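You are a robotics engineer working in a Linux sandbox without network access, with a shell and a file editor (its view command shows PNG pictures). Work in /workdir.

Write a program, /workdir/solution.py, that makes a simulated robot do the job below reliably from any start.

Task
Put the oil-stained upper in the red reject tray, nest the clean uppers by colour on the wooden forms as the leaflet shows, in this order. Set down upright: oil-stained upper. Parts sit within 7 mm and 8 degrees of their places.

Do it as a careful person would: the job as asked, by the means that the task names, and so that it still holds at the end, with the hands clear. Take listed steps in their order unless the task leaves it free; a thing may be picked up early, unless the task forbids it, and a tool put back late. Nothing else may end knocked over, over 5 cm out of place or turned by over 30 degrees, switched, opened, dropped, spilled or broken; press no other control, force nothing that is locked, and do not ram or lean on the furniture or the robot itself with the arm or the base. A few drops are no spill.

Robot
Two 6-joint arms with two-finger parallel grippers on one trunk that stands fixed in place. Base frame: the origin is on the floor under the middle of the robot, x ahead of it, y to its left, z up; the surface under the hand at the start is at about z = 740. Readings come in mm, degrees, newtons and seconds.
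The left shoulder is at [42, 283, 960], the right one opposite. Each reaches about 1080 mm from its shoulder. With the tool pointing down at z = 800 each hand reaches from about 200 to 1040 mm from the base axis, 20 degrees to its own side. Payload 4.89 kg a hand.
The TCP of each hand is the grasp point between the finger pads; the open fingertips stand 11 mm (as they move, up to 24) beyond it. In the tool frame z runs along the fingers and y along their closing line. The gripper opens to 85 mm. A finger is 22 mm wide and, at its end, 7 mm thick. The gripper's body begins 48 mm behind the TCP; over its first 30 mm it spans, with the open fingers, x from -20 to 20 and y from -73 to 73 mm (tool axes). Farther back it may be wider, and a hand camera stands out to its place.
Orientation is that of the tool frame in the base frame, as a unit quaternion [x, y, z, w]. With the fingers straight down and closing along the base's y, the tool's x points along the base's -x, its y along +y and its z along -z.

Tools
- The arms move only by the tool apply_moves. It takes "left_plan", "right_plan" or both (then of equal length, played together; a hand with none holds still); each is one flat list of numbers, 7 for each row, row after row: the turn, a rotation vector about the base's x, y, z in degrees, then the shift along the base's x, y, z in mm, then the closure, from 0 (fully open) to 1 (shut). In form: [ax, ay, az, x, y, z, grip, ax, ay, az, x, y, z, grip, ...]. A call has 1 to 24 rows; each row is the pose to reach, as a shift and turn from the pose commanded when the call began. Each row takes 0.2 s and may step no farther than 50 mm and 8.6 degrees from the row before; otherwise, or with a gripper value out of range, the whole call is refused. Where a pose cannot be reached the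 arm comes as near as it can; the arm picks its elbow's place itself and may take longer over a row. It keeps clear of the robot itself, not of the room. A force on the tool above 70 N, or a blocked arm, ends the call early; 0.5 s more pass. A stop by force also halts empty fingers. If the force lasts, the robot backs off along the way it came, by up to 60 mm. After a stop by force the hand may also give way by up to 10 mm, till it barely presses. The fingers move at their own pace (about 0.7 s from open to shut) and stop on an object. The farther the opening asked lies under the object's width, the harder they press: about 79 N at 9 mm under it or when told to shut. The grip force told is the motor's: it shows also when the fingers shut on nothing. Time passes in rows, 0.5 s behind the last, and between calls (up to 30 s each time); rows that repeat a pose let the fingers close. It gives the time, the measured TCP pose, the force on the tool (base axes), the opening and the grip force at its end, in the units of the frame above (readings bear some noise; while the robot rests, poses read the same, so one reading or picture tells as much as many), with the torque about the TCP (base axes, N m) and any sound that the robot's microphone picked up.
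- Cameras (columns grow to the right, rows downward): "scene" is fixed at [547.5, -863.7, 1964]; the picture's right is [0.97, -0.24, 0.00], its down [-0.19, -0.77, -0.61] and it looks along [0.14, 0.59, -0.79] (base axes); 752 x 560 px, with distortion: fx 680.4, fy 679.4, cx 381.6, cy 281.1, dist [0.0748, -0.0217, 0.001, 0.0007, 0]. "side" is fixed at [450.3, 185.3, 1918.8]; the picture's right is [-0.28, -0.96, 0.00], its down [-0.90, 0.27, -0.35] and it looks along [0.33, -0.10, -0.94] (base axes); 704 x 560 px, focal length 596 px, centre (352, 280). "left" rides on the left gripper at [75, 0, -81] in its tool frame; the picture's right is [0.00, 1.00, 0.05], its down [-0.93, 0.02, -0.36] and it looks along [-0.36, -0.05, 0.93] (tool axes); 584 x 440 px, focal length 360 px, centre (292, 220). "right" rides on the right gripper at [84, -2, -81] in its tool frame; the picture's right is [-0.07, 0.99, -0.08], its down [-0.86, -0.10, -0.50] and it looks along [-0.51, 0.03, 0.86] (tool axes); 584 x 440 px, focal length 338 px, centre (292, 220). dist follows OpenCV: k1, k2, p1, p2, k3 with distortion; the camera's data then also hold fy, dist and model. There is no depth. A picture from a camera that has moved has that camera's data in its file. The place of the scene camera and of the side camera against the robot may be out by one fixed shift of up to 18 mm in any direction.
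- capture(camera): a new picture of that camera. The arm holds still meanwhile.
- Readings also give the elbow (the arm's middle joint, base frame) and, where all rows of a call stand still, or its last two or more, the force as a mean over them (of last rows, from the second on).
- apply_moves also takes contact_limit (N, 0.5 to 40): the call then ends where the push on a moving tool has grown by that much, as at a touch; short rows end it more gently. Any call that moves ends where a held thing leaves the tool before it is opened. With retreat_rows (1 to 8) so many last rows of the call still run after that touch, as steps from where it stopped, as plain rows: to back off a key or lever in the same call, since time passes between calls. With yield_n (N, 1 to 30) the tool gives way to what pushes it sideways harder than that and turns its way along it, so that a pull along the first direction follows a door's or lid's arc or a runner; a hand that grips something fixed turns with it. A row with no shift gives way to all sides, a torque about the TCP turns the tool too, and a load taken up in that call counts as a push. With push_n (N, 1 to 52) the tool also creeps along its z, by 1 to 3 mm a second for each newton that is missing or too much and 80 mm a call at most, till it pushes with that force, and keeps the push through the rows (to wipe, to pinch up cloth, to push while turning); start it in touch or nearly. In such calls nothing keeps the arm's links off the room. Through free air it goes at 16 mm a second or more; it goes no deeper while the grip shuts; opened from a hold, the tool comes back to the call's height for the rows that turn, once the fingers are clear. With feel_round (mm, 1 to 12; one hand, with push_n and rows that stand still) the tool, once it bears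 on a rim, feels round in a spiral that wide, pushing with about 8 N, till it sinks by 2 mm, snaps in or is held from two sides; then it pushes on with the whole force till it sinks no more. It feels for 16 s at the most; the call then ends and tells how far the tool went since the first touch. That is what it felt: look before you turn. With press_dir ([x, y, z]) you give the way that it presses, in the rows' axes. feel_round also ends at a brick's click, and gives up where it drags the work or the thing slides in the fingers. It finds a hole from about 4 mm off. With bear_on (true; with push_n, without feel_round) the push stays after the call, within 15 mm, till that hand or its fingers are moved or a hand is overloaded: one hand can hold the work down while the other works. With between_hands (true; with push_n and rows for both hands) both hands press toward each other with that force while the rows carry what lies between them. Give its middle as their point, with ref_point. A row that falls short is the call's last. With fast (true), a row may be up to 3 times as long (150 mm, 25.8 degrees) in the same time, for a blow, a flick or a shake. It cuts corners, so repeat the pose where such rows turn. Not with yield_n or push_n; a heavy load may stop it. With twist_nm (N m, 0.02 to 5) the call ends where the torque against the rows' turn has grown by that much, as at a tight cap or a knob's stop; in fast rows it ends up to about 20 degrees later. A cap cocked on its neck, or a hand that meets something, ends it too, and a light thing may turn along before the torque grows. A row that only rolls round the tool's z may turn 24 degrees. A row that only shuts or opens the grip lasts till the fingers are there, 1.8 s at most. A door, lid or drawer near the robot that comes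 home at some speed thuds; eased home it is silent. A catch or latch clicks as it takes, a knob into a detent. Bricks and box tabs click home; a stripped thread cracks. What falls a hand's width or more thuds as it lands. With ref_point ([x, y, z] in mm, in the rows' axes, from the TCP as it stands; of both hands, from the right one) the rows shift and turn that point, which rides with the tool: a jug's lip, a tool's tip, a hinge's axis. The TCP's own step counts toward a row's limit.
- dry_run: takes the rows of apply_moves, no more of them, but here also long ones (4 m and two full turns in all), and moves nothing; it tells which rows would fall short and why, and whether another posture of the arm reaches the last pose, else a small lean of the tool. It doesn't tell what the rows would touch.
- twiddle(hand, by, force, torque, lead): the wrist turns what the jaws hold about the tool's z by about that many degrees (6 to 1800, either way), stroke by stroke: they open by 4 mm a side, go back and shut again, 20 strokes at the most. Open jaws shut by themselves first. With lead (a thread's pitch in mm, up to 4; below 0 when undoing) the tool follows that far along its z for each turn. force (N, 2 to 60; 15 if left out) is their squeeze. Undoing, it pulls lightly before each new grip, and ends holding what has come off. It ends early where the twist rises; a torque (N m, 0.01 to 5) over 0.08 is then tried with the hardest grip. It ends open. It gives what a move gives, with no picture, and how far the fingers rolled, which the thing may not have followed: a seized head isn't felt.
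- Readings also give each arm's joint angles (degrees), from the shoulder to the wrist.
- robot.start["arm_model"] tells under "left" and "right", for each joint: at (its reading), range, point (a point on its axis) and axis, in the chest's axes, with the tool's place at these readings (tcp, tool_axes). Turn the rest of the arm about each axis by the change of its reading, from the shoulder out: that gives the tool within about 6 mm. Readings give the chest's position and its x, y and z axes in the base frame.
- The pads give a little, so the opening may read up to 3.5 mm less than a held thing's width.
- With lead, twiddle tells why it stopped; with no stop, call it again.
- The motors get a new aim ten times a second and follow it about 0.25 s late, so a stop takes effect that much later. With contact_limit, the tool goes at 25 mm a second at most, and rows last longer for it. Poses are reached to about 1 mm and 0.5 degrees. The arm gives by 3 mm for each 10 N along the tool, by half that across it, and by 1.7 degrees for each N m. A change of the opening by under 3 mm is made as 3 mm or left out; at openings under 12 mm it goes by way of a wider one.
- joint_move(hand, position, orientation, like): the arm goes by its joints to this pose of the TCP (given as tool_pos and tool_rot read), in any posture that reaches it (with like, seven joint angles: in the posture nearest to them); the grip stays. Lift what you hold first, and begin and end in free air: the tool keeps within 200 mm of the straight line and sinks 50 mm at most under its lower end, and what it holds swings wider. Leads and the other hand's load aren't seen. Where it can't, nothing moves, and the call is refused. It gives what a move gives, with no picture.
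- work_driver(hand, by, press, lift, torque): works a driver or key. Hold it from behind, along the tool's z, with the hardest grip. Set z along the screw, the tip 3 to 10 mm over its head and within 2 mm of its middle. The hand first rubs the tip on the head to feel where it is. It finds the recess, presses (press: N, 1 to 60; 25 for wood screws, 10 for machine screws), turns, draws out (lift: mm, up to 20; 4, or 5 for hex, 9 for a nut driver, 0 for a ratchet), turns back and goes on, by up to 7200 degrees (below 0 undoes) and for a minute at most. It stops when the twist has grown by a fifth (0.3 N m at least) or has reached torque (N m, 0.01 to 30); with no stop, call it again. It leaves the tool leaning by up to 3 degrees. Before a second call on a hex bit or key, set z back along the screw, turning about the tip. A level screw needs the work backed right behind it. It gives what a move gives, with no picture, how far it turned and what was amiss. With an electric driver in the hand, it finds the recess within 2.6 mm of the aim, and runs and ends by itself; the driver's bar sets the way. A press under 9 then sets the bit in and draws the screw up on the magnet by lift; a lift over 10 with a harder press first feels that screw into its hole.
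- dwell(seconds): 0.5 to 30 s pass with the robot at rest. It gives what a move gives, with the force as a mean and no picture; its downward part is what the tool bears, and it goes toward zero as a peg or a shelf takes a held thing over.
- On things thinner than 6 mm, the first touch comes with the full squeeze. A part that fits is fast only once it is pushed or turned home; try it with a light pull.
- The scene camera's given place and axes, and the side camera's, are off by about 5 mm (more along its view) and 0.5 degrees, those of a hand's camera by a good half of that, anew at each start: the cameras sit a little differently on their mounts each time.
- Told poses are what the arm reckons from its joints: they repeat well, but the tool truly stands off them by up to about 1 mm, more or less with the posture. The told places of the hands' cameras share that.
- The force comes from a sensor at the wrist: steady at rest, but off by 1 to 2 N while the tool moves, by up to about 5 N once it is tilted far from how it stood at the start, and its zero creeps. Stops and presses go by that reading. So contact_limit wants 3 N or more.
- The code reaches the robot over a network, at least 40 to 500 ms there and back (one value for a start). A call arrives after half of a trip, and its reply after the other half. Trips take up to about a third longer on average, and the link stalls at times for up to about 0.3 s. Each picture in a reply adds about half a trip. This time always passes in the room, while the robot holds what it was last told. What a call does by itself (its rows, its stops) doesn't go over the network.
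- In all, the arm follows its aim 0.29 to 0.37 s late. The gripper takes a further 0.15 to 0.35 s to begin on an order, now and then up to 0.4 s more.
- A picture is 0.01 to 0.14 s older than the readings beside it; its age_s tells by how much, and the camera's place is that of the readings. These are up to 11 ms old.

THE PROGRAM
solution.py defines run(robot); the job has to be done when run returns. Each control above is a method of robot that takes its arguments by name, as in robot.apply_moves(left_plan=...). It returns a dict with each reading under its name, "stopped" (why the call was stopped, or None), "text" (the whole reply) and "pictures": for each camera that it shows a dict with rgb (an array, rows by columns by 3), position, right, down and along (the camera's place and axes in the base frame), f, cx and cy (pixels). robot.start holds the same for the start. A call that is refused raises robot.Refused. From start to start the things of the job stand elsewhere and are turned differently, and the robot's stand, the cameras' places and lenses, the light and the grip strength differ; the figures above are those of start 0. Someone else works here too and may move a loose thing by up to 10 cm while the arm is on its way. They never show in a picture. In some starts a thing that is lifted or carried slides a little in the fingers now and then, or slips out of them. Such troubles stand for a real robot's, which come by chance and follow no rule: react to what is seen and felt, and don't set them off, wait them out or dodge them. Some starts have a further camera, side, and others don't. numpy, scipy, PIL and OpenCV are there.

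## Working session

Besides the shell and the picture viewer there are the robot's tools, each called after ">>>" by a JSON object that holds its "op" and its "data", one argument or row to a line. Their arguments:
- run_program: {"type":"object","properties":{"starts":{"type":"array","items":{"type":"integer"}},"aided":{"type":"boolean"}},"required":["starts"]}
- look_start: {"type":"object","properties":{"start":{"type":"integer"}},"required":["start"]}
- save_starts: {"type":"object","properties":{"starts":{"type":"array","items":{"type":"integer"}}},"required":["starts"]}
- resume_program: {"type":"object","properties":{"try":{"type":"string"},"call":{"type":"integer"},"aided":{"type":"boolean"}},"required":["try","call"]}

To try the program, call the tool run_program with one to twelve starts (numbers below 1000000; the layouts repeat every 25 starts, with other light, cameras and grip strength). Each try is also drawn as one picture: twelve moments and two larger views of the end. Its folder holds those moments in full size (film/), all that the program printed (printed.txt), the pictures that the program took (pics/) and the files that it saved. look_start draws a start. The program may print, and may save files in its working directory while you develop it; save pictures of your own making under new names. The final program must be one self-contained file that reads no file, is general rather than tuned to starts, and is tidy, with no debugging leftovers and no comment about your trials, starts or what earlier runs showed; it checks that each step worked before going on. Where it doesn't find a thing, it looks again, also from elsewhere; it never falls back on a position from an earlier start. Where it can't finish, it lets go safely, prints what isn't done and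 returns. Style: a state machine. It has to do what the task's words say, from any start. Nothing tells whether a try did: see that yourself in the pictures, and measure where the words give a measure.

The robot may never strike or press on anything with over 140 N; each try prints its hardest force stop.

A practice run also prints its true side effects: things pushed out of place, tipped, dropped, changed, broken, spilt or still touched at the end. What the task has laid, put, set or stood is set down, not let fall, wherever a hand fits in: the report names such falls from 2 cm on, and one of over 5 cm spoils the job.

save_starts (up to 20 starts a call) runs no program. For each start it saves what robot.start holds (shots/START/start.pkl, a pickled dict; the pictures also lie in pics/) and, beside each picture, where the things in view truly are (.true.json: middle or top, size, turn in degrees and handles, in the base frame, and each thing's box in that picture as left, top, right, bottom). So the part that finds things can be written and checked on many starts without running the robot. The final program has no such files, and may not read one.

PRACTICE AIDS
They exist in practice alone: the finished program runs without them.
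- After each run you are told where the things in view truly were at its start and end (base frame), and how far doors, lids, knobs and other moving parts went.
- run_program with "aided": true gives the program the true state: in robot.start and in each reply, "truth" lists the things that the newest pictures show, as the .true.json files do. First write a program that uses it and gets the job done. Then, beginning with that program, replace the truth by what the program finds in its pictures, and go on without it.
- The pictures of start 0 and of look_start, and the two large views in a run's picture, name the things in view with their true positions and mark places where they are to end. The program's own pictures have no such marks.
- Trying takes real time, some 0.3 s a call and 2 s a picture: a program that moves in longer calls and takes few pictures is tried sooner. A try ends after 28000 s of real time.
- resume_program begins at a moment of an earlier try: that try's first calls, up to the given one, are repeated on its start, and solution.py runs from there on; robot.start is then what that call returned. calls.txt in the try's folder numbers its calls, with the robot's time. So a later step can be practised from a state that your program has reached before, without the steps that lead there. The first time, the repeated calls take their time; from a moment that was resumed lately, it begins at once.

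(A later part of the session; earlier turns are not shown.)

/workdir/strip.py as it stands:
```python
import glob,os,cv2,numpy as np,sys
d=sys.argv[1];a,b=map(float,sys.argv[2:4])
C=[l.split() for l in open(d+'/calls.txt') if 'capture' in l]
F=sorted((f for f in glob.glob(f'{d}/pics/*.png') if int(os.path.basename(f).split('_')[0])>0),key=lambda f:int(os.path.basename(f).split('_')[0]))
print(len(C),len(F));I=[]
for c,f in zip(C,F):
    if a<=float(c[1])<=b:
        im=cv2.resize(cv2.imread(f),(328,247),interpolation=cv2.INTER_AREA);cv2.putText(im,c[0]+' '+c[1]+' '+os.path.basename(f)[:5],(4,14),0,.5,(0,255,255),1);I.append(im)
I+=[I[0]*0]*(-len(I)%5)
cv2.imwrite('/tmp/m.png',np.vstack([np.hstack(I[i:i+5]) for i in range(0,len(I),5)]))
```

View /tmp/m.png

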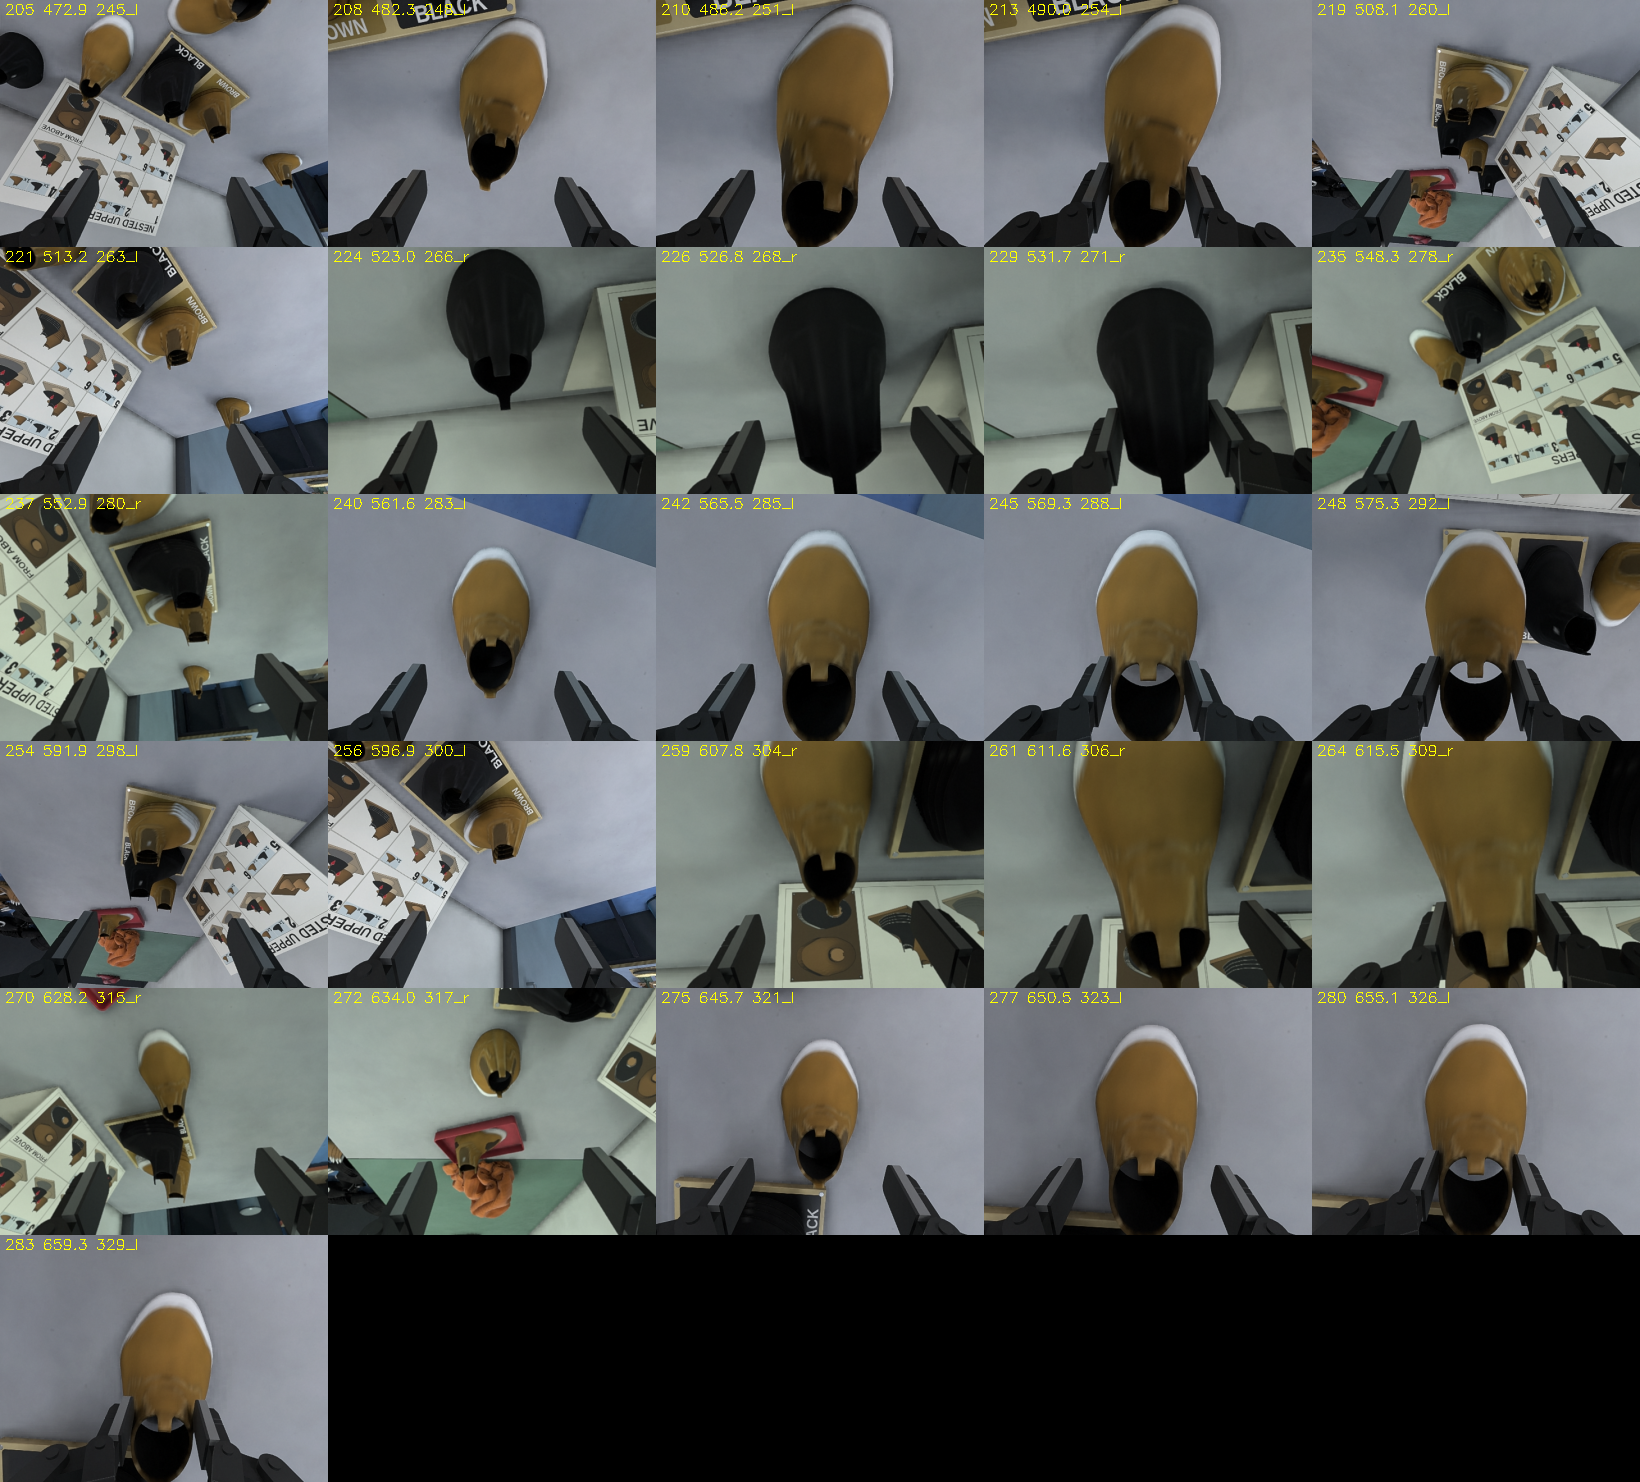

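```bash
cd /workdir && ls && wc -l src/*.py solution.py && tail -60 runs/034_start2011/printed.txt
```

```text
bench.py
build.py
cl.py
devlib.py
dv.py
e1.py
e2.py
e3.py
e4.py
e5.py
e6.py
ed.py
ends.txt
ev.py
feas.py
final_032.py
fitbl.py
fitcl.py
fitrej.py
fitshape.py
fitshape2.py
forms.py
gs.py
kin.py
layouts.pkl
lg.sh
lint.py
mc.py
mc.txt
meas.py
mkrej.py
mm.py
mm.txt
mm_sol.py
mock.py
mont.py
pics
rec.py
rs.py
runs
sc
shape.pkl
shots
sl.py
solution.py
src
src_021
src_028
src_030
src_032
start0
strip.py
t1.py
t10.py
t2.py
t3.py
t4.py
t5.py
t6.py
t7.py
t8.py
t9.py
tl.py
tr.py
v1.py
w.py
x0.py
x1.py
x2.py
x3.py
xa.py
xb.py
xdrop.py
   175 src/a_kin.py
    94 src/b_pic.py
   140 src/c_shape.py
   167 src/d_fit.py
   184 src/e_find.py
    98 src/e_lost.py
   268 src/f_scene.py
   375 src/g_plan.py
    80 src/h_arms.py
   376 src/i_job.py
  1922 solution.py
  3879 total
An upper slipped out of the fingers.
The upper is not where it was.
An upper slipped out of the fingers.
The upper met something above its place.
An upper slipped out of the fingers.
Done: the oil-stained upper stands in the reject tray and the clean uppers are nested by colour.
```

```bash
cd /workdir && python strip.py runs/034_start2011 690 800 && ls -la /tmp/m.png
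```

```text
187 187
-rw-r--r-- 1 agent agent 2160281 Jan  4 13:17 /tmp/m.png
```

View /tmp/m.png

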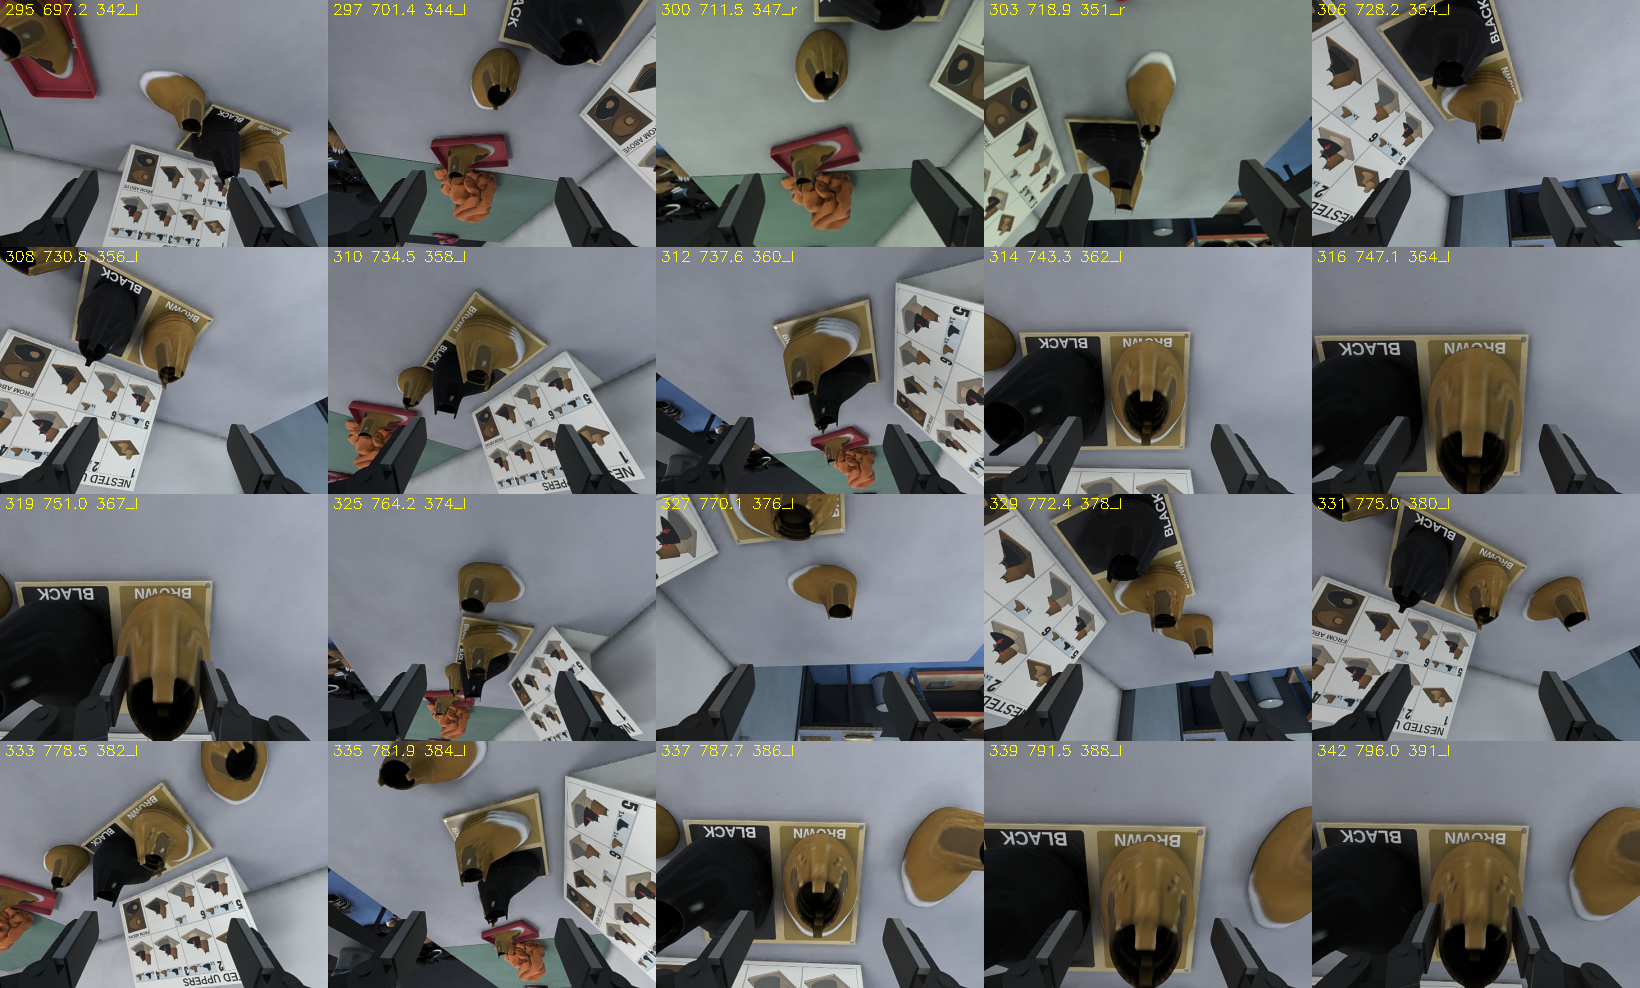

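```bash
cd /workdir && cat src/i_job.py
```

```text
# ------------------------------------------------------------------------------------------------
# The job, as a state machine: each state is a method that returns the next one
# ------------------------------------------------------------------------------------------------

# Views for the left hand, mirrored for the right one: x, y, z, yaw and lean.
PARKED = (400, 640, 1120, 0, 0)
SURVEYS = [
    [(440, 560, 1160, 10, 0), (640, 600, 1150, 0, 5), (780, 480, 1150, 0, 18), (620, 220, 1150, 60, 5),
     (660, 420, 1130, -75, 0), (740, 130, 1100, -15, 15), (460, 170, 1160, -10, 0)],
    [(540, 660, 1170, -25, 5), (720, 640, 1130, -45, 12), (800, 300, 1140, 30, 15), (640, 40, 1140, 10, 10),
     (500, 330, 1180, 50, 0)],
]
TOUCH = 5.0             # newtons
SEATED_WITHIN = (0.6, 0.72, 0.85, 1.0)      # shares of what is allowed, from the first attempt on
MOST_SETBACKS = 14      # since the job last got a step further
MOST_SEARCHES = 4       # of the whole table for a missing upper, before the job goes on with the others


class Job:
    def __init__(self, robot):
        self.arms = Arms(robot)
        self.scene = None
        self.transfer = None
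        self.load = None        # the held upper, posed in the tool frame
        self.held_width = None
        self.doubts = []        # where things may not be as they are known
        self.furthest = 0       # the most uppers that have been in place
        self.setbacks = 0
        self.searches = 0
        self.misfits = []       # the uppers that were set down too far off the next seat, one for each time

    def run(self):
        state = self.survey
        while state:
            log('%6.1f #%d' % (self.arms.reading['time_s'], len(REC.calls) - 1), state.__name__)
            try:
                state = state()
            except Exception as error:
                log('  SETBACK ERROR', _tb.format_exc())
                print(f"The step {state.__name__} failed: {error!r}.")
                last_resorts = {self.recover: self.finish, self.finish: self.report, self.report: None}
                state = last_resorts.get(state, self.recover)

    # --- States ---

    def survey(self):
        pictures = []
        for views in SURVEYS:
            pictures += self.sweep(views)
            self.scene = read_scene(pictures, self.arms.mounts) or self.scene
            if self.scene and not self.scene.missing():
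                break
        if DEBUG: snapshot(self)
        return self.choose if self.scene else self.finish

    def choose(self):
        scene = self.scene
        if self.setbacks > MOST_SETBACKS:
            return self.finish
        if self.doubts:
            return self.search_nearby
        place, astray = scene.next_place(), scene.astray()
        askew = [upper for upper in astray if upper in self.misfits[-1:] and len(self.misfits) < 3]
        self.transfer = plan_transfer(scene, askew, place) or plan_transfer(scene, astray, None)
        if not scene.missing():
            self.searches = 0
        elif not self.transfer and (self.searches < MOST_SEARCHES or not scene.waiting(place)):
            return self.search_everywhere
        if not self.transfer and not place:
            return self.inspect
        self.transfer = self.transfer or plan_transfer(scene, scene.waiting(place), place)
        if DEBUG: describe(self.transfer)
        return self.approach if self.transfer else self.make_room

    def make_room(self):
        """No upper that is due can be taken, so one that stands in the way is moved aside."""
        due = self.scene.waiting(self.scene.next_place())
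        blocked = due[self.setbacks % len(due)]
        self.transfer = plan_clearing(self.scene, blocked)
        self.setback("No hand can get at the next upper", blocked.middle)
        if DEBUG: describe(self.transfer)
        return self.approach if self.transfer else self.choose if self.setbacks < 4 else self.finish

    def approach(self):
        upper, hand = self.transfer.upper, self.transfer.hand
        if not self.travel(hand, self.transfer.grasp.before(upper)):
            return self.setback("The hand did not get to the upper", upper.middle)
        seen = self.sighted(WIDE, (10, 8))
        if not seen:
            return self.setback("The upper is not where it was", upper.middle)
        upper.pose = seen
        return self.grasp

    def grasp(self):
        upper, hand, grasp = self.transfer.upper, self.transfer.hand, self.transfer.grasp
        self.arms.open_to(hand, grasp.opening)
        rows = [grasp.before(upper)] + rows_between(grasp.before(upper), grasp.on(upper))
        if self.arms.follow(hand, rows, contact_limit=TOUCH) and (grasp.part == "rim" or self.sighted(NEAR, (12, 10))):
            self.arms.squeeze(hand, grasp.width)
            log('   width', self.arms.opening(hand), self.arms.reading[f"{hand}_finger_force"])
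            if self.holds():
                self.load = upper.at(self.arms.tool(hand).inverse() @ upper.pose)
                self.held_width = self.arms.opening(hand)
                return self.lift
        return self.lost("The fingers did not get the upper", upper.middle)

    def lift(self):
        """Raises the upper a little; if it slides in the fingers even then, lets it down again."""
        upper, hand = self.transfer.upper, self.transfer.hand
        start = self.arms.tool(hand)
        if self.arms.go(hand, start.raised(HOVER)) and self.slide() < 5 and self.keep_hold():
            if upper in self.scene.astray() and not self.transfer.place:
                self.doubts.append(upper.middle)
            return self.sight_load
        if self.holds():
            self.arms.go(hand, start, contact_limit=TOUCH)
        self.let_go()
        self.scene.failed_grasps.append(self.transfer.grasp)
        return self.setback("The grip did not hold", upper.middle)

    def sight_load(self):
        """Sees how the upper has turned in the grip."""
        transfer, picture = self.transfer, self.arms.look(self.transfer.hand)
        seen = self.load.at(picture.tool @ self.load.pose)
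        behind = hidden_by(picture, [thing for thing in self.scene.things([transfer.upper]) if thing.kind != "tray"])
        match = fit(seen, [picture], [behind], GRIPPED, WIDE, pivot=transfer.grasp.point)
        log('   in hand', match, fmt(self.load.pose.inverse() @ picture.tool.inverse() @ seen.pose))
        if match.share > 0.75 and match.points > 45:
            self.load.pose = picture.tool.inverse() @ seen.pose
        return self.carry

    def carry(self):
        transfer, hand = self.transfer, self.transfer.hand
        above = transfer.target.raised(transfer.entry())
        arrived = self.travel(hand, above @ self.load.pose.inverse(), [transfer.upper])
        slid = self.slide() > 2
        if not self.keep_hold():
            return self.slipped()
        if slid:
            return self.sight_load
        if not arrived:
            return self.turn_back("The upper could not be brought to its place")
        if DEBUG: snapshot(self)
        return self.sight_tray if transfer.place == "tray" else self.set_down

    def sight_tray(self):
        scene, picture = self.scene, self.arms.look(self.transfer.hand)
        tray = replace(scene.tray)
        hidden = hidden_by(picture, scene.uppers() + [self.load.at(picture.tool @ self.load.pose)])
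        match = fit(tray, [picture], [hidden], STANDING, NEAR)
        log('   tray under the load', match, fmt(scene.tray.pose.inverse() @ tray.pose))
        if match.points > 20 and (match.share < NO_MATCH or not tray.pose.is_near(scene.tray.pose, 12, 6)):
            return self.turn_back("The tray is not where it was")
        return self.set_down

    def set_down(self):
        transfer, hand = self.transfer, self.transfer.hand
        seat = transfer.target @ self.load.pose.inverse()
        above = seat.raised(transfer.entry())
        slowly = [seat.raised(height) for height in np.arange(8, -26, -1.5)]
        self.arms.follow(hand, [above] + rows_between(above, seat.raised(10)) + slowly, contact_limit=TOUCH)
        log('   touch', (self.arms.tool(hand).pos - seat.pos).round(1), self.arms.reading[f"{hand}_contact_force"], self.arms.opening(hand))
        if not self.holds():
            return self.slipped()
        if self.arms.tool(hand).pos[2] > seat.pos[2] + 16 and not self.turned_back():
            return self.turn_back("The upper met something above its place")
        transfer.upper.pose = transfer.target
        self.let_go()
        return self.verify

    def verify(self):
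        scene, upper, place = self.scene, self.transfer.upper, self.transfer.place
        pictures = []
        own = self.transfer.hand
        for hand, yaws in ((own, (-80, 80)), (OTHER[own], (-100, 100)), (own, (-30, 30)), (OTHER[own], (-50, 50))):
            pictures += self.look_at(hand, upper.middle, yaws)
            seen, match = scene.refit(upper, pictures, SEATED)
            if match.share > GOOD_MATCH and match.points > 60 and (seen.pose.is_near(upper.pose, 4, 4) or pictures[3:]):
                break
        if DEBUG: snapshot(self)
        log('   seen', match, fmt(upper.pose.inverse() @ seen.pose))
        if match.share < FAIR_MATCH or match.points < 40 or scene.is_double(seen, [upper]):
            scene.loose.remove(upper)
            return self.setback("The upper is not seen where it was set down", upper.middle)
        upper.pose = scene.settled(seen.pose) if place is None else seen.pose
        if place is None:
            self.setbacks += 1
            return self.choose
        if place == "tray":
            scene.follow_tray(pictures)
        log('   misfit', round(scene.misfit(upper, place), 2))
        if scene.misfit(upper, place) > SEATED_WITHIN[min(len(self.misfits), 3)]:
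            self.misfits.append(upper)
            return self.setback("The upper sits off its place")
        scene.loose.remove(upper)
        scene.placed[place].append(upper)
        self.misfits = []
        if sum(map(len, scene.placed.values())) > self.furthest:
            self.furthest, self.setbacks = self.furthest + 1, 0
        return self.choose

    def search_nearby(self):
        spot = np.append(self.doubts[-1][:2], self.scene.table + 55)
        self.doubts = [doubt for doubt in self.doubts if np.hypot(*(doubt - spot)[:2]) > 60]
        yaws = np.array((-110, -40, 40, 110)) + 15 * (self.setbacks % 3 - 1)
        if DEBUG: snapshot(self)
        self.scene.refresh(self.look_at(self.nearest_hand(spot), spot, yaws), cells_around(spot, 240))
        if DEBUG: snapshot(self)
        return self.choose

    def search_everywhere(self):
        scene, known = self.scene, list(self.scene.loose)
        if DEBUG: snapshot(self)
        scene.refresh(self.sweep(SURVEYS[self.setbacks % 4 // 2]))
        self.searches += 1
        if DEBUG: snapshot(self)
        self.doubts += [upper.middle for upper in scene.astray() if upper not in known]
        if scene.missing():
            return self.setback("An upper is nowhere to be seen", scene.hint)
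        self.setbacks += 1
        return self.choose

    def inspect(self):
        scene = self.scene
        for holder in (scene.board, scene.tray):
            spot = holder.pose.pos + 50 * UP
            scene.refresh(self.look_at(self.nearest_hand(spot), spot, (-80, 0, 80)), cells_around(spot, 120))
        if DEBUG: snapshot(self)
        return self.setback("An upper has left its place") if scene.loose or scene.missing() else self.finish

    def recover(self):
        self.setbacks += 2
        if self.load:
            return self.put_down_here()
        return self.choose if self.scene else self.finish

    def finish(self):
        for hand in HANDS:
            self.park(hand)
        return self.report

    def report(self):
        if not self.scene:
            print("Not done: the board, the tray, the leaflet or the uppers were not found; nothing was moved.")
            return None
        short = {place: count - len(self.scene.placed[place]) for place, count in WANTED.items()}
        for place in filter(short.get, short):
            print("Not done: the oil-stained upper is not in its place in the reject tray." if place == "tray" else
                  f"Not done: {short[place]} of the {WANTED[place]} clean {place} uppers are not nested on their form.")
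        if not any(short.values()):
            print("Done: the oil-stained upper stands in the reject tray and the clean uppers are nested by colour.")
        return None

    # --- When something goes wrong ---

    def setback(self, what, where=None):
        log('  SETBACK', what, None if where is None else where.round())
        print(f"{what}.")
        self.setbacks += 1
        if where is not None:
            self.doubts.append(where)
        return self.choose

    def lost(self, what, where):
        """Once may be chance; if the job was held up before, the grasp is blamed."""
        if self.setbacks:
            self.scene.failed_grasps.append(self.transfer.grasp)
        self.scene.loose.remove(self.transfer.upper)
        self.let_go()
        return self.setback(what, where)

    def slipped(self):
        where = self.arms.tool(self.transfer.hand).apply(self.load.middle)
        return self.lost("An upper slipped out of the fingers", where)

    def turned_back(self):
        return self.transfer.target is self.transfer.upper.pose

    def turn_back(self, what):
        """Brings the held upper back to where it came from; failing that, lowers it where it is."""
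        transfer, hand = self.transfer, self.transfer.hand
        self.setback(what, transfer.target.pos)
        if not self.turned_back():
            self.transfer = replace(transfer, target=transfer.upper.pose, place=None)
            self.arms.go(hand, self.arms.tool(hand).raised(HOVER))
            return self.carry
        return self.put_down_here()

    def put_down_here(self):
        tool = self.arms.tool(self.transfer.hand)
        self.arms.go(self.transfer.hand, tool.raised(self.scene.table - tool.pos[2]), contact_limit=TOUCH)
        return self.lost("The upper was set down on the way", tool.pos)

    # --- Holding ---

    def holds(self):
        return self.arms.holds(self.transfer.hand, self.transfer.grasp.width)

    def slide(self):
        """How far the upper has sunk in the fingers, as told by its tapering neck."""
        return (self.held_width - self.arms.opening(self.transfer.hand)) / NECK_TAPER

    def keep_hold(self):
        """Tells whether the upper is still held. If it has slid, takes note and tightens the grip."""
        hand = self.transfer.hand
        if self.holds() and self.slide() > 2:
            self.arms.squeeze(hand, self.arms.opening(hand))
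            log('   slid', round(self.slide(), 1))
            self.load.pose = self.load.pose.shifted((0, 0, min(self.slide(), 15)))
            self.held_width = self.arms.opening(hand)
        return self.holds()

    def let_go(self):
        hand, grasp = self.transfer.hand, self.transfer.grasp
        tool, self.load = self.arms.tool(hand), None
        self.arms.open_to(hand, grasp.opening)
        self.arms.go(hand, grasp.backed_off(tool))
        self.arms.open_to(hand, FULLY_OPEN)

    # --- Moving and looking ---

    def nearest_hand(self, point):
        """The hand on the side of a point; near the middle, the one that is already there."""
        ways = {hand: np.linalg.norm(self.arms.tool(hand).pos - point) for hand in HANDS}
        return min(HANDS, key=lambda hand: ways[hand] - 1.5 * SIDE[hand] * point[1])

    def travel(self, hand, pose, without=()):
        """Brings a hand to a pose, once the other one is out of the way."""
        return self.park(OTHER[hand]) and self.drive(hand, pose, self.load, without)

    def park(self, hand):
        parked = fixed_view(hand, PARKED)
        if self.drive(hand, parked):
            return True
        tool = self.arms.tool(hand)
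        self.arms.go(hand, tool.raised(max(parked.pos[2] - tool.pos[2], 0)))
        return self.arms.tool(hand).pos[2] > parked.pos[2] - 100 and self.arms.swing(hand, parked)

    def drive(self, hand, pose, load=None, without=()):
        start = self.arms.tool(hand)
        if start.is_near(pose, 2, 1):
            return True
        way = find_way(hand, start, pose, self.scene and Obstacles(self.scene, without), load)
        if DEBUG and way is None: log('   no way', hand, start.pos.round(), pose.pos.round())
        return way is not None and self.arms.follow(hand, way)

    def sweep(self, views):
        return [self.arms.look(hand) for hand in HANDS for view in views if self.travel(hand, fixed_view(hand, view))]

    def look_at(self, hand, point, yaws):
        """Pictures of a point along some directions, counted from that toward the leaflet."""
        views = viewpoints(hand, point, self.scene.leaflet.yaw + np.array(yaws), Obstacles(self.scene))
        now = heading(self.arms.tool(hand))
        if views and abs(wrap(heading(views[0]) - now)) > abs(wrap(heading(views[-1]) - now)):
            views.reverse()
        return [self.arms.look(hand) for view in views if self.travel(hand, view)]

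    def sighted(self, reaches, within):
        """The upper's pose as the hand sees it from where it is, or None unless it is about as it was."""
        upper = self.transfer.upper
        seen, match = self.scene.refit(upper, [self.arms.look(self.transfer.hand)], UNMOVED, reaches)
        log('   sighted', match, upper.pose.local(seen.pose.pos).round(1), round(wrap(seen.pose.yaw - upper.pose.yaw), 1))
        if upper in self.scene.astray():
            there = match.points < 50 or match.share > NO_MATCH and upper.pose.is_near(seen.pose, 16, 12)
            return upper.pose if there else None
        there = match.share > GOOD_MATCH and upper.pose.is_near(seen.pose, *within)
        return self.scene.settled(seen.pose) if there else None


def fixed_view(hand, view):
    x, y, z, yaw, lean = view
    return Pose(np.array([x, SIDE[hand] * y, z], float), tool_rot(SIDE[hand] * yaw, lean))


def run(robot):
    Job(robot).run()
```

```bash
cd /workdir && cat src/f_scene.py src/h_arms.py
```

```text
# ------------------------------------------------------------------------------------------------
# What is known of the work place
# ------------------------------------------------------------------------------------------------

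WANTED = {"tray": 1, "black": 4, "brown": 5}    # uppers for each place, as the task and the leaflet give it
ALLOWED_SHIFT, ALLOWED_TURN = 7.0, 8.0
TABLE_HEIGHT = 740.0    # roughly; the survey measures it
GOOD_MATCH, FAIR_MATCH, NO_MATCH = 0.62, 0.48, 0.35
STAINED = 0.05
LEAST_GAIN = -1200.0    # mm^2; even a true upper loses some at its edges
SURFACES = {kind: np.vstack(parts)[::3] for kind, parts in BODIES.items()}
SURFACES["board"] = np.insert(lattice(*zip(-BOARD_HALF, BOARD_HALF), 10.0), 2, BOARD_TOP, axis=1)


class Scene:
    def __init__(self, table):
        self.table = table
        self.board = self.tray = self.leaflet = None
        self.forms = {}
        self.loose = []                                     # uppers that are not in their places yet
        self.placed = {"tray": [], "black": [], "brown": []}
        self.edge_distance = np.zeros(GRID.shape[:2])       # how far each cell is inside the table's edge
        self.free_to_use = EVERYWHERE                       # the cells where an upper may be put aside
        self.heaps = []                                     # other things beside the table, each as points
        self.failed_grasps = []
        self.hint = None                                    # where a missing upper is most likely to be

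    def uppers(self):
        return self.loose + [upper for pile in self.placed.values() for upper in pile]

    def things(self, without=()):
        everything = self.uppers() + list(self.forms.values()) + [self.board, self.tray]
        return [thing for thing in everything if thing is not None and thing not in without]

    def waiting(self, place):
        return [upper for upper in self.loose if upper.home == place]

    def astray(self):
        """The loose uppers that do not stand on the table."""
        return [upper for upper in self.loose if not upper.pose.is_near(upper.pose.stood_at(self.table), 0.5, 0.5)]

    def short_of(self, place):
        return WANTED[place] - len(self.waiting(place) + self.placed[place])

    def missing(self):
        """The places for which too few uppers are known."""
        return [place for place in WANTED if self.short_of(place) > 0]

    def next_place(self):
        """The tray first; then black and brown by turns, as in the leaflet."""
        if not self.placed["tray"]:
            return "tray"
        return min(filter(self.waiting, self.forms), key=lambda colour: len(self.placed[colour]), default=None)

    def goal(self, place, fan=NEST_FAN):
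        """The poses in which the next upper may end in the tray or on a form."""
        if place == "tray":
            return [self.tray.pose @ Pose.flat(0, 0, TRAY_FLOOR, yaw) for yaw in (0, 180)]
        form = self.forms[place]
        return [form.pose @ nested(len(self.placed[place]), form.scale, fan)]

    def misfit(self, upper, place):
        """How far an upper is from the next free seat of a place, as a share of what the task allows."""
        goals = self.goal(place) + self.goal(place, 0.7 * NEST_FAN)
        return min(max(np.linalg.norm(upper.middle - upper.at(goal).middle) / ALLOWED_SHIFT,
                       angle_between(upper.pose.rot, goal.rot) / ALLOWED_TURN) for goal in goals)

    def on_top_of(self, upper, pose=None):
        """The loose uppers in the way of lifting an upper straight up, or of lowering it to a pose."""
        own = upper.at(pose or upper.pose).place(SURFACES[upper.kind])
        columns = cKDTree(own[:, :2])

        def overhangs(points):
            gaps, nearest = columns.query(points[:, :2])
            return np.sum((gaps < 3) & (points[:, 2] > own[nearest, 2])) > max(5, np.sum(gaps < 3) / 2)

        return [other for other in self.loose if other is not upper and overhangs(other.place(SURFACES[other.kind]))]

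    def room(self, without=()):
        """How far each cell is from the nearest known thing."""
        free = np.ones(GRID.shape[:2], bool)
        for thing in self.things(without):
            fill = np.zeros(GRID.shape[:2], np.uint8)
            fill_hull(fill, ((thing.place(SURFACES[thing.kind])[:, :2] - GRID[0, 0]) / CELL)[:, ::-1])
            free &= fill == 0
        return CELL * ndimage.distance_transform_edt(free)

    def map_table(self, pictures):
        """Finds the table's edges, and any heap of other things beside it."""
        in_front = footprint(self.leaflet, (-2000, LEAFLET_LENGTH * LEAFLET_SLOPE[0]), (-2000, 2000))
        grey = (colour_share(pictures, ["table"], level(self.table)) > 0.3) & in_front
        covered = self.room() == 0
        sides = self.leaflet.local(level(self.table)[covered])[:, 1]
        self.free_to_use = footprint(self.leaflet, (-2000, -160), (sides.min() + 60, sides.max() - 60))
        labels = ndimage.label(ndimage.binary_opening(grey | covered, iterations=3))[0]
        top = np.zeros(GRID.shape[:2], np.uint8)
        fill_hull(top, np.argwhere(labels == labels[cell_of(self.board.pose.pos)])[:, ::-1])
        self.edge_distance = CELL * ndimage.distance_transform_edt(np.pad(top, 1))[1:-1, 1:-1]
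        heap = (colour_share(pictures, ["warm"], level(self.table + 30)) > 0.6) & (top == 0) & in_front
        labels, count = ndimage.label(ndimage.binary_opening(heap, iterations=4))
        tops = level(self.table + np.minimum(30 + 1.5 * CELL * ndimage.distance_transform_edt(labels), 150))
        self.heaps = [tops[labels == label + 1] for label in range(count)]

    def refit(self, thing, pictures, freedom=STANDING, reaches=WIDE, start=None):
        """A copy of a thing fitted to the pictures, and how well it matches."""
        trial, others = thing.at(start or thing.pose), self.things([thing])
        pictures = [picture for picture in pictures if trial.silhouette(picture).any()]
        masks = [confusion(trial, others, picture) for picture in pictures]
        return trial, fit(trial, pictures, masks, freedom, reaches)

    def is_double(self, seen, without=()):
        """Whether an upper would take up the room of a known one, rather than sit on it or under it."""
        for upper in self.uppers():
            x, y, z = (upper.at(seen.pose).neck - upper.neck) @ upper.pose.rot
            if upper not in without and np.hypot(x, y) < 30 and (-6 if upper in self.astray() else -60) < z < 6:
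                return True
        return False

    def settled(self, pose):
        standing = pose.stood_at(self.table)
        return standing if pose.is_near(standing, 2.5, 3.0) else pose

    def refresh(self, pictures, region=EVERYWHERE):
        """Brings what is known of a region up to date."""
        if not pictures:
            return
        self.follow_tray(pictures)
        for upper in list(self.loose):
            if region[cell_of(upper.pose.pos)]:
                self.recheck_loose(upper, pictures)
        self.find_missing(pictures, region)
        if not self.missing():
            for place, pile in self.placed.items():
                if pile and region[cell_of(pile[-1].pose.pos)]:
                    self.recheck_top(place, pictures)
            self.find_missing(pictures, region)

    def follow_tray(self, pictures):
        """Tells whether the pictures show the tray, and takes note if it has been moved."""
        seen, match = self.refit(self.tray, pictures)
        log('   tray', match, fmt(self.tray.pose.inverse() @ seen.pose))
        if match.points > 40 and match.share < GOOD_MATCH:
            elsewhere = find_tray(pictures, self.table)
            seen, match = self.refit(self.tray, pictures, start=elsewhere and elsewhere.pose)
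        shown = match.points > 40 and match.share > GOOD_MATCH
        if shown and not seen.pose.is_near(self.tray.pose, 2.5, 1.5):
            self.tray.pose = seen.pose
        return shown

    def recheck_loose(self, upper, pictures):
        freedom, least = (FALLEN, FAIR_MATCH) if upper in self.astray() else (STANDING, GOOD_MATCH)
        seen, match = self.refit(upper, pictures, freedom, NEAR)
        log('   loose', upper.kind, upper.pose.pos.round(), match)
        if match.points > 40 and match.share < least:
            self.loose.remove(upper)
        elif match.points > 100:
            upper.pose = self.settled(seen.pose)

    def recheck_top(self, place, pictures):
        top = self.placed[place][-1]
        if any(np.linalg.norm(upper.middle - top.middle) < 105 for upper in self.astray()):
            return
        self.placed[place].pop()
        seen, match = self.refit(top, pictures, SEATED)
        log('   top', place, match, round(self.misfit(seen, place), 2))
        if match.points < 60 or NO_MATCH < match.share < GOOD_MATCH:
            self.placed[place].append(top)
        elif match.share > NO_MATCH and not self.is_double(seen):
            knocked = self.misfit(seen, place) > max(0.75, self.misfit(top, place) + 0.15)
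            (self.loose if knocked else self.placed[place]).append(seen)

    def find_missing(self, pictures, region):
        if self.missing():
            region, known, reject_lost = region & (self.edge_distance > 0), len(self.loose), self.short_of("tray")
            for upper in find_uppers(pictures, self.table, self.board.scale, region & (self.room() > 20),
                                     self.things(), GOOD_MATCH):
                self.loose.append(upper.at(self.settled(self.refit(upper, pictures, SEATED)[0].pose)))
            for kind, places in (("black", ["black"]), ("brown", ["brown"]), ("reject", ["brown", "tray"])):
                if self.short_of(places[-1]) > 0 and sum(map(self.short_of, places)) > 0:
                    self.loose += self.find_fallen(kind, pictures, region)
            if reject_lost:
                self.tell_reject(self.loose[known:] or self.loose * (self.short_of("brown") < 0), pictures)

    def find_fallen(self, kind, pictures, region):
        """An upper in any pose, perhaps slipped over another one or a form, as a list of at most one."""
        evidence, scale = Evidence(pictures, kind, self), self.size_of(kind)
        self.hint = evidence.strongest(self.table, region)
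        seats = [upper.pose @ nested(1, scale) for upper in self.loose + self.placed["tray"]]
        seats += [self.goal(colour)[0] @ Pose.flat(0, 0, 0, yaw) for colour in self.forms for yaw in (-14, 0, 14)]
        poses = [] if self.hint is None else evidence.likely_poses(self.hint, self.table, scale)
        merits = {}
        for pose in poses + [seat for seat in seats if region[cell_of(seat.pos)]]:
            seen, match = self.refit(Thing(kind, pose, scale), pictures, FALLEN)
            seen, match = self.refit(seen, pictures, FALLEN, NEAR)
            gain = evidence.scores(seen.place([BULK]), seen.pose.rot[None], scale)[0]
            log('   fallen', kind, match, round(gain), seen.middle.round(), round(seen.pose.yaw), round(seen.pose.tilt), self.is_double(seen))
            if (match.points > 60 and match.share > FAIR_MATCH and gain > LEAST_GAIN and not self.is_double(seen)
                    and tone_share(seen, pictures) > 0.25):
                merits[seen.at(self.settled(seen.pose))] = match.share + gain / 8000
        return sorted(merits, key=merits.get)[-1:]

    def size_of(self, kind):
        return (self.tray if kind == "reject" else self.board).scale

    def tell_reject(self, suspects, pictures):
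        """Marks the one that shows a stain as the reject."""
        stains = {upper: stain_share(upper, pictures, self.things([upper]))
                  for upper in suspects if upper.kind != "black"}
        log('   stains', np.round(sorted(stains.values()), 2))
        if max(stains.values(), default=0) > STAINED:
            for upper in stains:
                upper.kind = "reject" if upper is max(stains, key=stains.get) else "brown"
                upper.scale = self.size_of(upper.kind)
            self.recheck_loose(self.waiting("tray")[0], pictures)


def read_scene(pictures, mounts):
    """The scene as the survey shows it, or None if the board, the tray or the leaflet is not found."""
    scene = Scene(TABLE_HEIGHT)
    scene.board, scene.tray = find_board(pictures, scene.table), find_tray(pictures, scene.table)
    if not scene.board or not scene.tray:
        return None
    grey = votes(pictures, ["table"], level(scene.table))[1] > 0.5
    region = (ndimage.uniform_filter(grey.astype(float), 33) > 0.25) & (scene.room() > 15)
    scene.loose = find_uppers(pictures, scene.table, NOMINAL_SCALE, region, scene.things(), 0.45)
    if len(scene.loose) < 3:
        return None
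    scene.table = calibrate(scene.loose + [scene.tray], pictures, mounts)
    rough = scene.board.pose
    fits = []
    for offset in (0, -9, 9):
        scene.board = Thing("board", Pose.flat(*rough.apply((offset, 0, 0))[:2], scene.table, rough.yaw),
                            scene.loose[0].scale)
        fits.append(scene.refit(scene.board, pictures))
    scene.board, match = max(fits, key=lambda pair: pair[1].share)
    scene.leaflet = find_leaflet(pictures, scene.table, scene.board)
    log('board', match, [round(m.share, 2) for _, m in fits])
    if match.share < GOOD_MATCH or not scene.leaflet:
        return None
    scene.forms = find_forms(pictures, scene.board)
    scene.map_table(pictures)
    for upper in list(scene.loose):
        scene.recheck_loose(upper, pictures)
    scene.tell_reject(scene.loose, pictures)
    scene.find_missing(pictures, EVERYWHERE)
    standing = [upper for upper in scene.loose if upper not in scene.astray()]
    scene.table = calibrate([scene.board, scene.tray] + standing, pictures, mounts)
    scene.forms = find_forms(pictures, scene.board)
    return scene


class Obstacles:
    """The table, the wall behind the leaflet and the things, less those that are being handled."""

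    def __init__(self, scene, without=()):
        self.table, self.leaflet = scene.table, scene.leaflet
        borders = LEAFLET_SHEET[np.abs(LEAFLET_SHEET[:, 1]) == LEAFLET_HALF_WIDTH]
        stand = np.vstack([LEAFLET_SHEET] + [borders * (1, 1, share) for share in (0.2, 0.4, 0.6, 0.8)])
        points = [thing.place(SURFACES[thing.kind]) for thing in scene.things(without)]
        self.tree = cKDTree(np.vstack(points + scene.heaps + [self.leaflet.apply(stand)]))

    def gap(self, centres, radii):
        """The least room around a set of balls, up to 30 mm."""
        wall = LEAFLET_LENGTH * LEAFLET_SLOPE[0] + 10 - self.leaflet.local(centres)[:, 0]
        things = self.tree.query(centres, distance_upper_bound=np.max(radii) + 30)[0]
        return min(30.0, (np.min([wall, things, centres[:, 2] - self.table], axis=0) - radii).min())


# ------------------------------------------------------------------------------------------------
# Moving the arms
# ------------------------------------------------------------------------------------------------

SQUEEZE = 7.5       # how far the opening asked lies under the width of what is held


class Arms:
    def __init__(self, robot):
        self.robot, self.reading = robot, robot.start
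        self.closure = dict.fromkeys(HANDS, 0.0)
        self.mounts = {hand: np.zeros(6) for hand in HANDS}
        self.casts = {}
        for hand in HANDS:
            self.casts[hand] = self.look(hand).cast

    def tool(self, hand):
        return Pose(np.array(self.reading[f"{hand}_tool_pos"], float),
                    Rotation.from_quat(self.reading[f"{hand}_tool_rot"]).as_matrix())

    def opening(self, hand):
        return self.reading[f"{hand}_grip_width"]

    def look(self, hand):
        data = self.robot.capture(camera=hand)["pictures"][hand]
        return Picture(data, hand, self.tool(hand), self.opening(hand), self.mounts[hand], self.casts.get(hand))

    def play(self, hand, poses, **guards):
        """Sends one call's rows; tells whether they ran to their end."""
        base = self.tool(hand)
        rows = [[*Rotation.from_matrix(pose.rot @ base.rot.T).as_rotvec(degrees=True), *(pose.pos - base.pos),
                 self.closure[hand]] for pose in poses]
        return self.attempt(self.robot.apply_moves, **{f"{hand}_plan": np.ravel(rows).tolist()}, **guards)

    def attempt(self, control, **arguments):
        try:
            self.reading = control(**arguments)
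        except self.robot.Refused:
            log('   REFUSED', _tb.format_exc()[-300:])
            return False
        return not self.reading["stopped"]

    def swing(self, hand, pose):
        """Goes by the joints to a pose in free air, in the posture that the arm began with."""
        return self.attempt(self.robot.joint_move, hand=hand, position=pose.pos.tolist(),
                            orientation=Rotation.from_matrix(pose.rot).as_quat().tolist(),
                            like=list(self.robot.start[f"{hand}_joint angles"]))

    def follow(self, hand, poses, **guards):
        """Moves through the poses; tells whether the hand got to the last one."""
        for first in range(0, len(poses), 22):
            chunk = poses[first:first + 22]
            if not self.play(hand, rows_between(self.tool(hand), chunk[0]) + chunk[1:], **guards):
                return False
            if not self.tool(hand).is_near(chunk[-1], 10, 4):
                return False
        return True

    def go(self, hand, pose, **guards):
        return self.follow(hand, rows_between(self.tool(hand), pose), **guards)

    def open_to(self, hand, opening):
        closure = float(np.clip(1 - opening / FULLY_OPEN, 0, 1))
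        if closure != self.closure[hand]:
            self.closure[hand] = closure
            self.play(hand, [self.tool(hand)] * 3)

    def squeeze(self, hand, width):
        """Closes the fingers step by step on a thing of about this width, firmly but not hard."""
        asked = width - SQUEEZE
        for _ in range(4):
            self.open_to(hand, asked)
            if abs(self.opening(hand) - SQUEEZE - asked) < 3:
                break
            asked = self.opening(hand) - SQUEEZE

    def holds(self, hand, width):
        return self.opening(hand) > width / 3 and self.reading[f"{hand}_finger_force"] > 4
```

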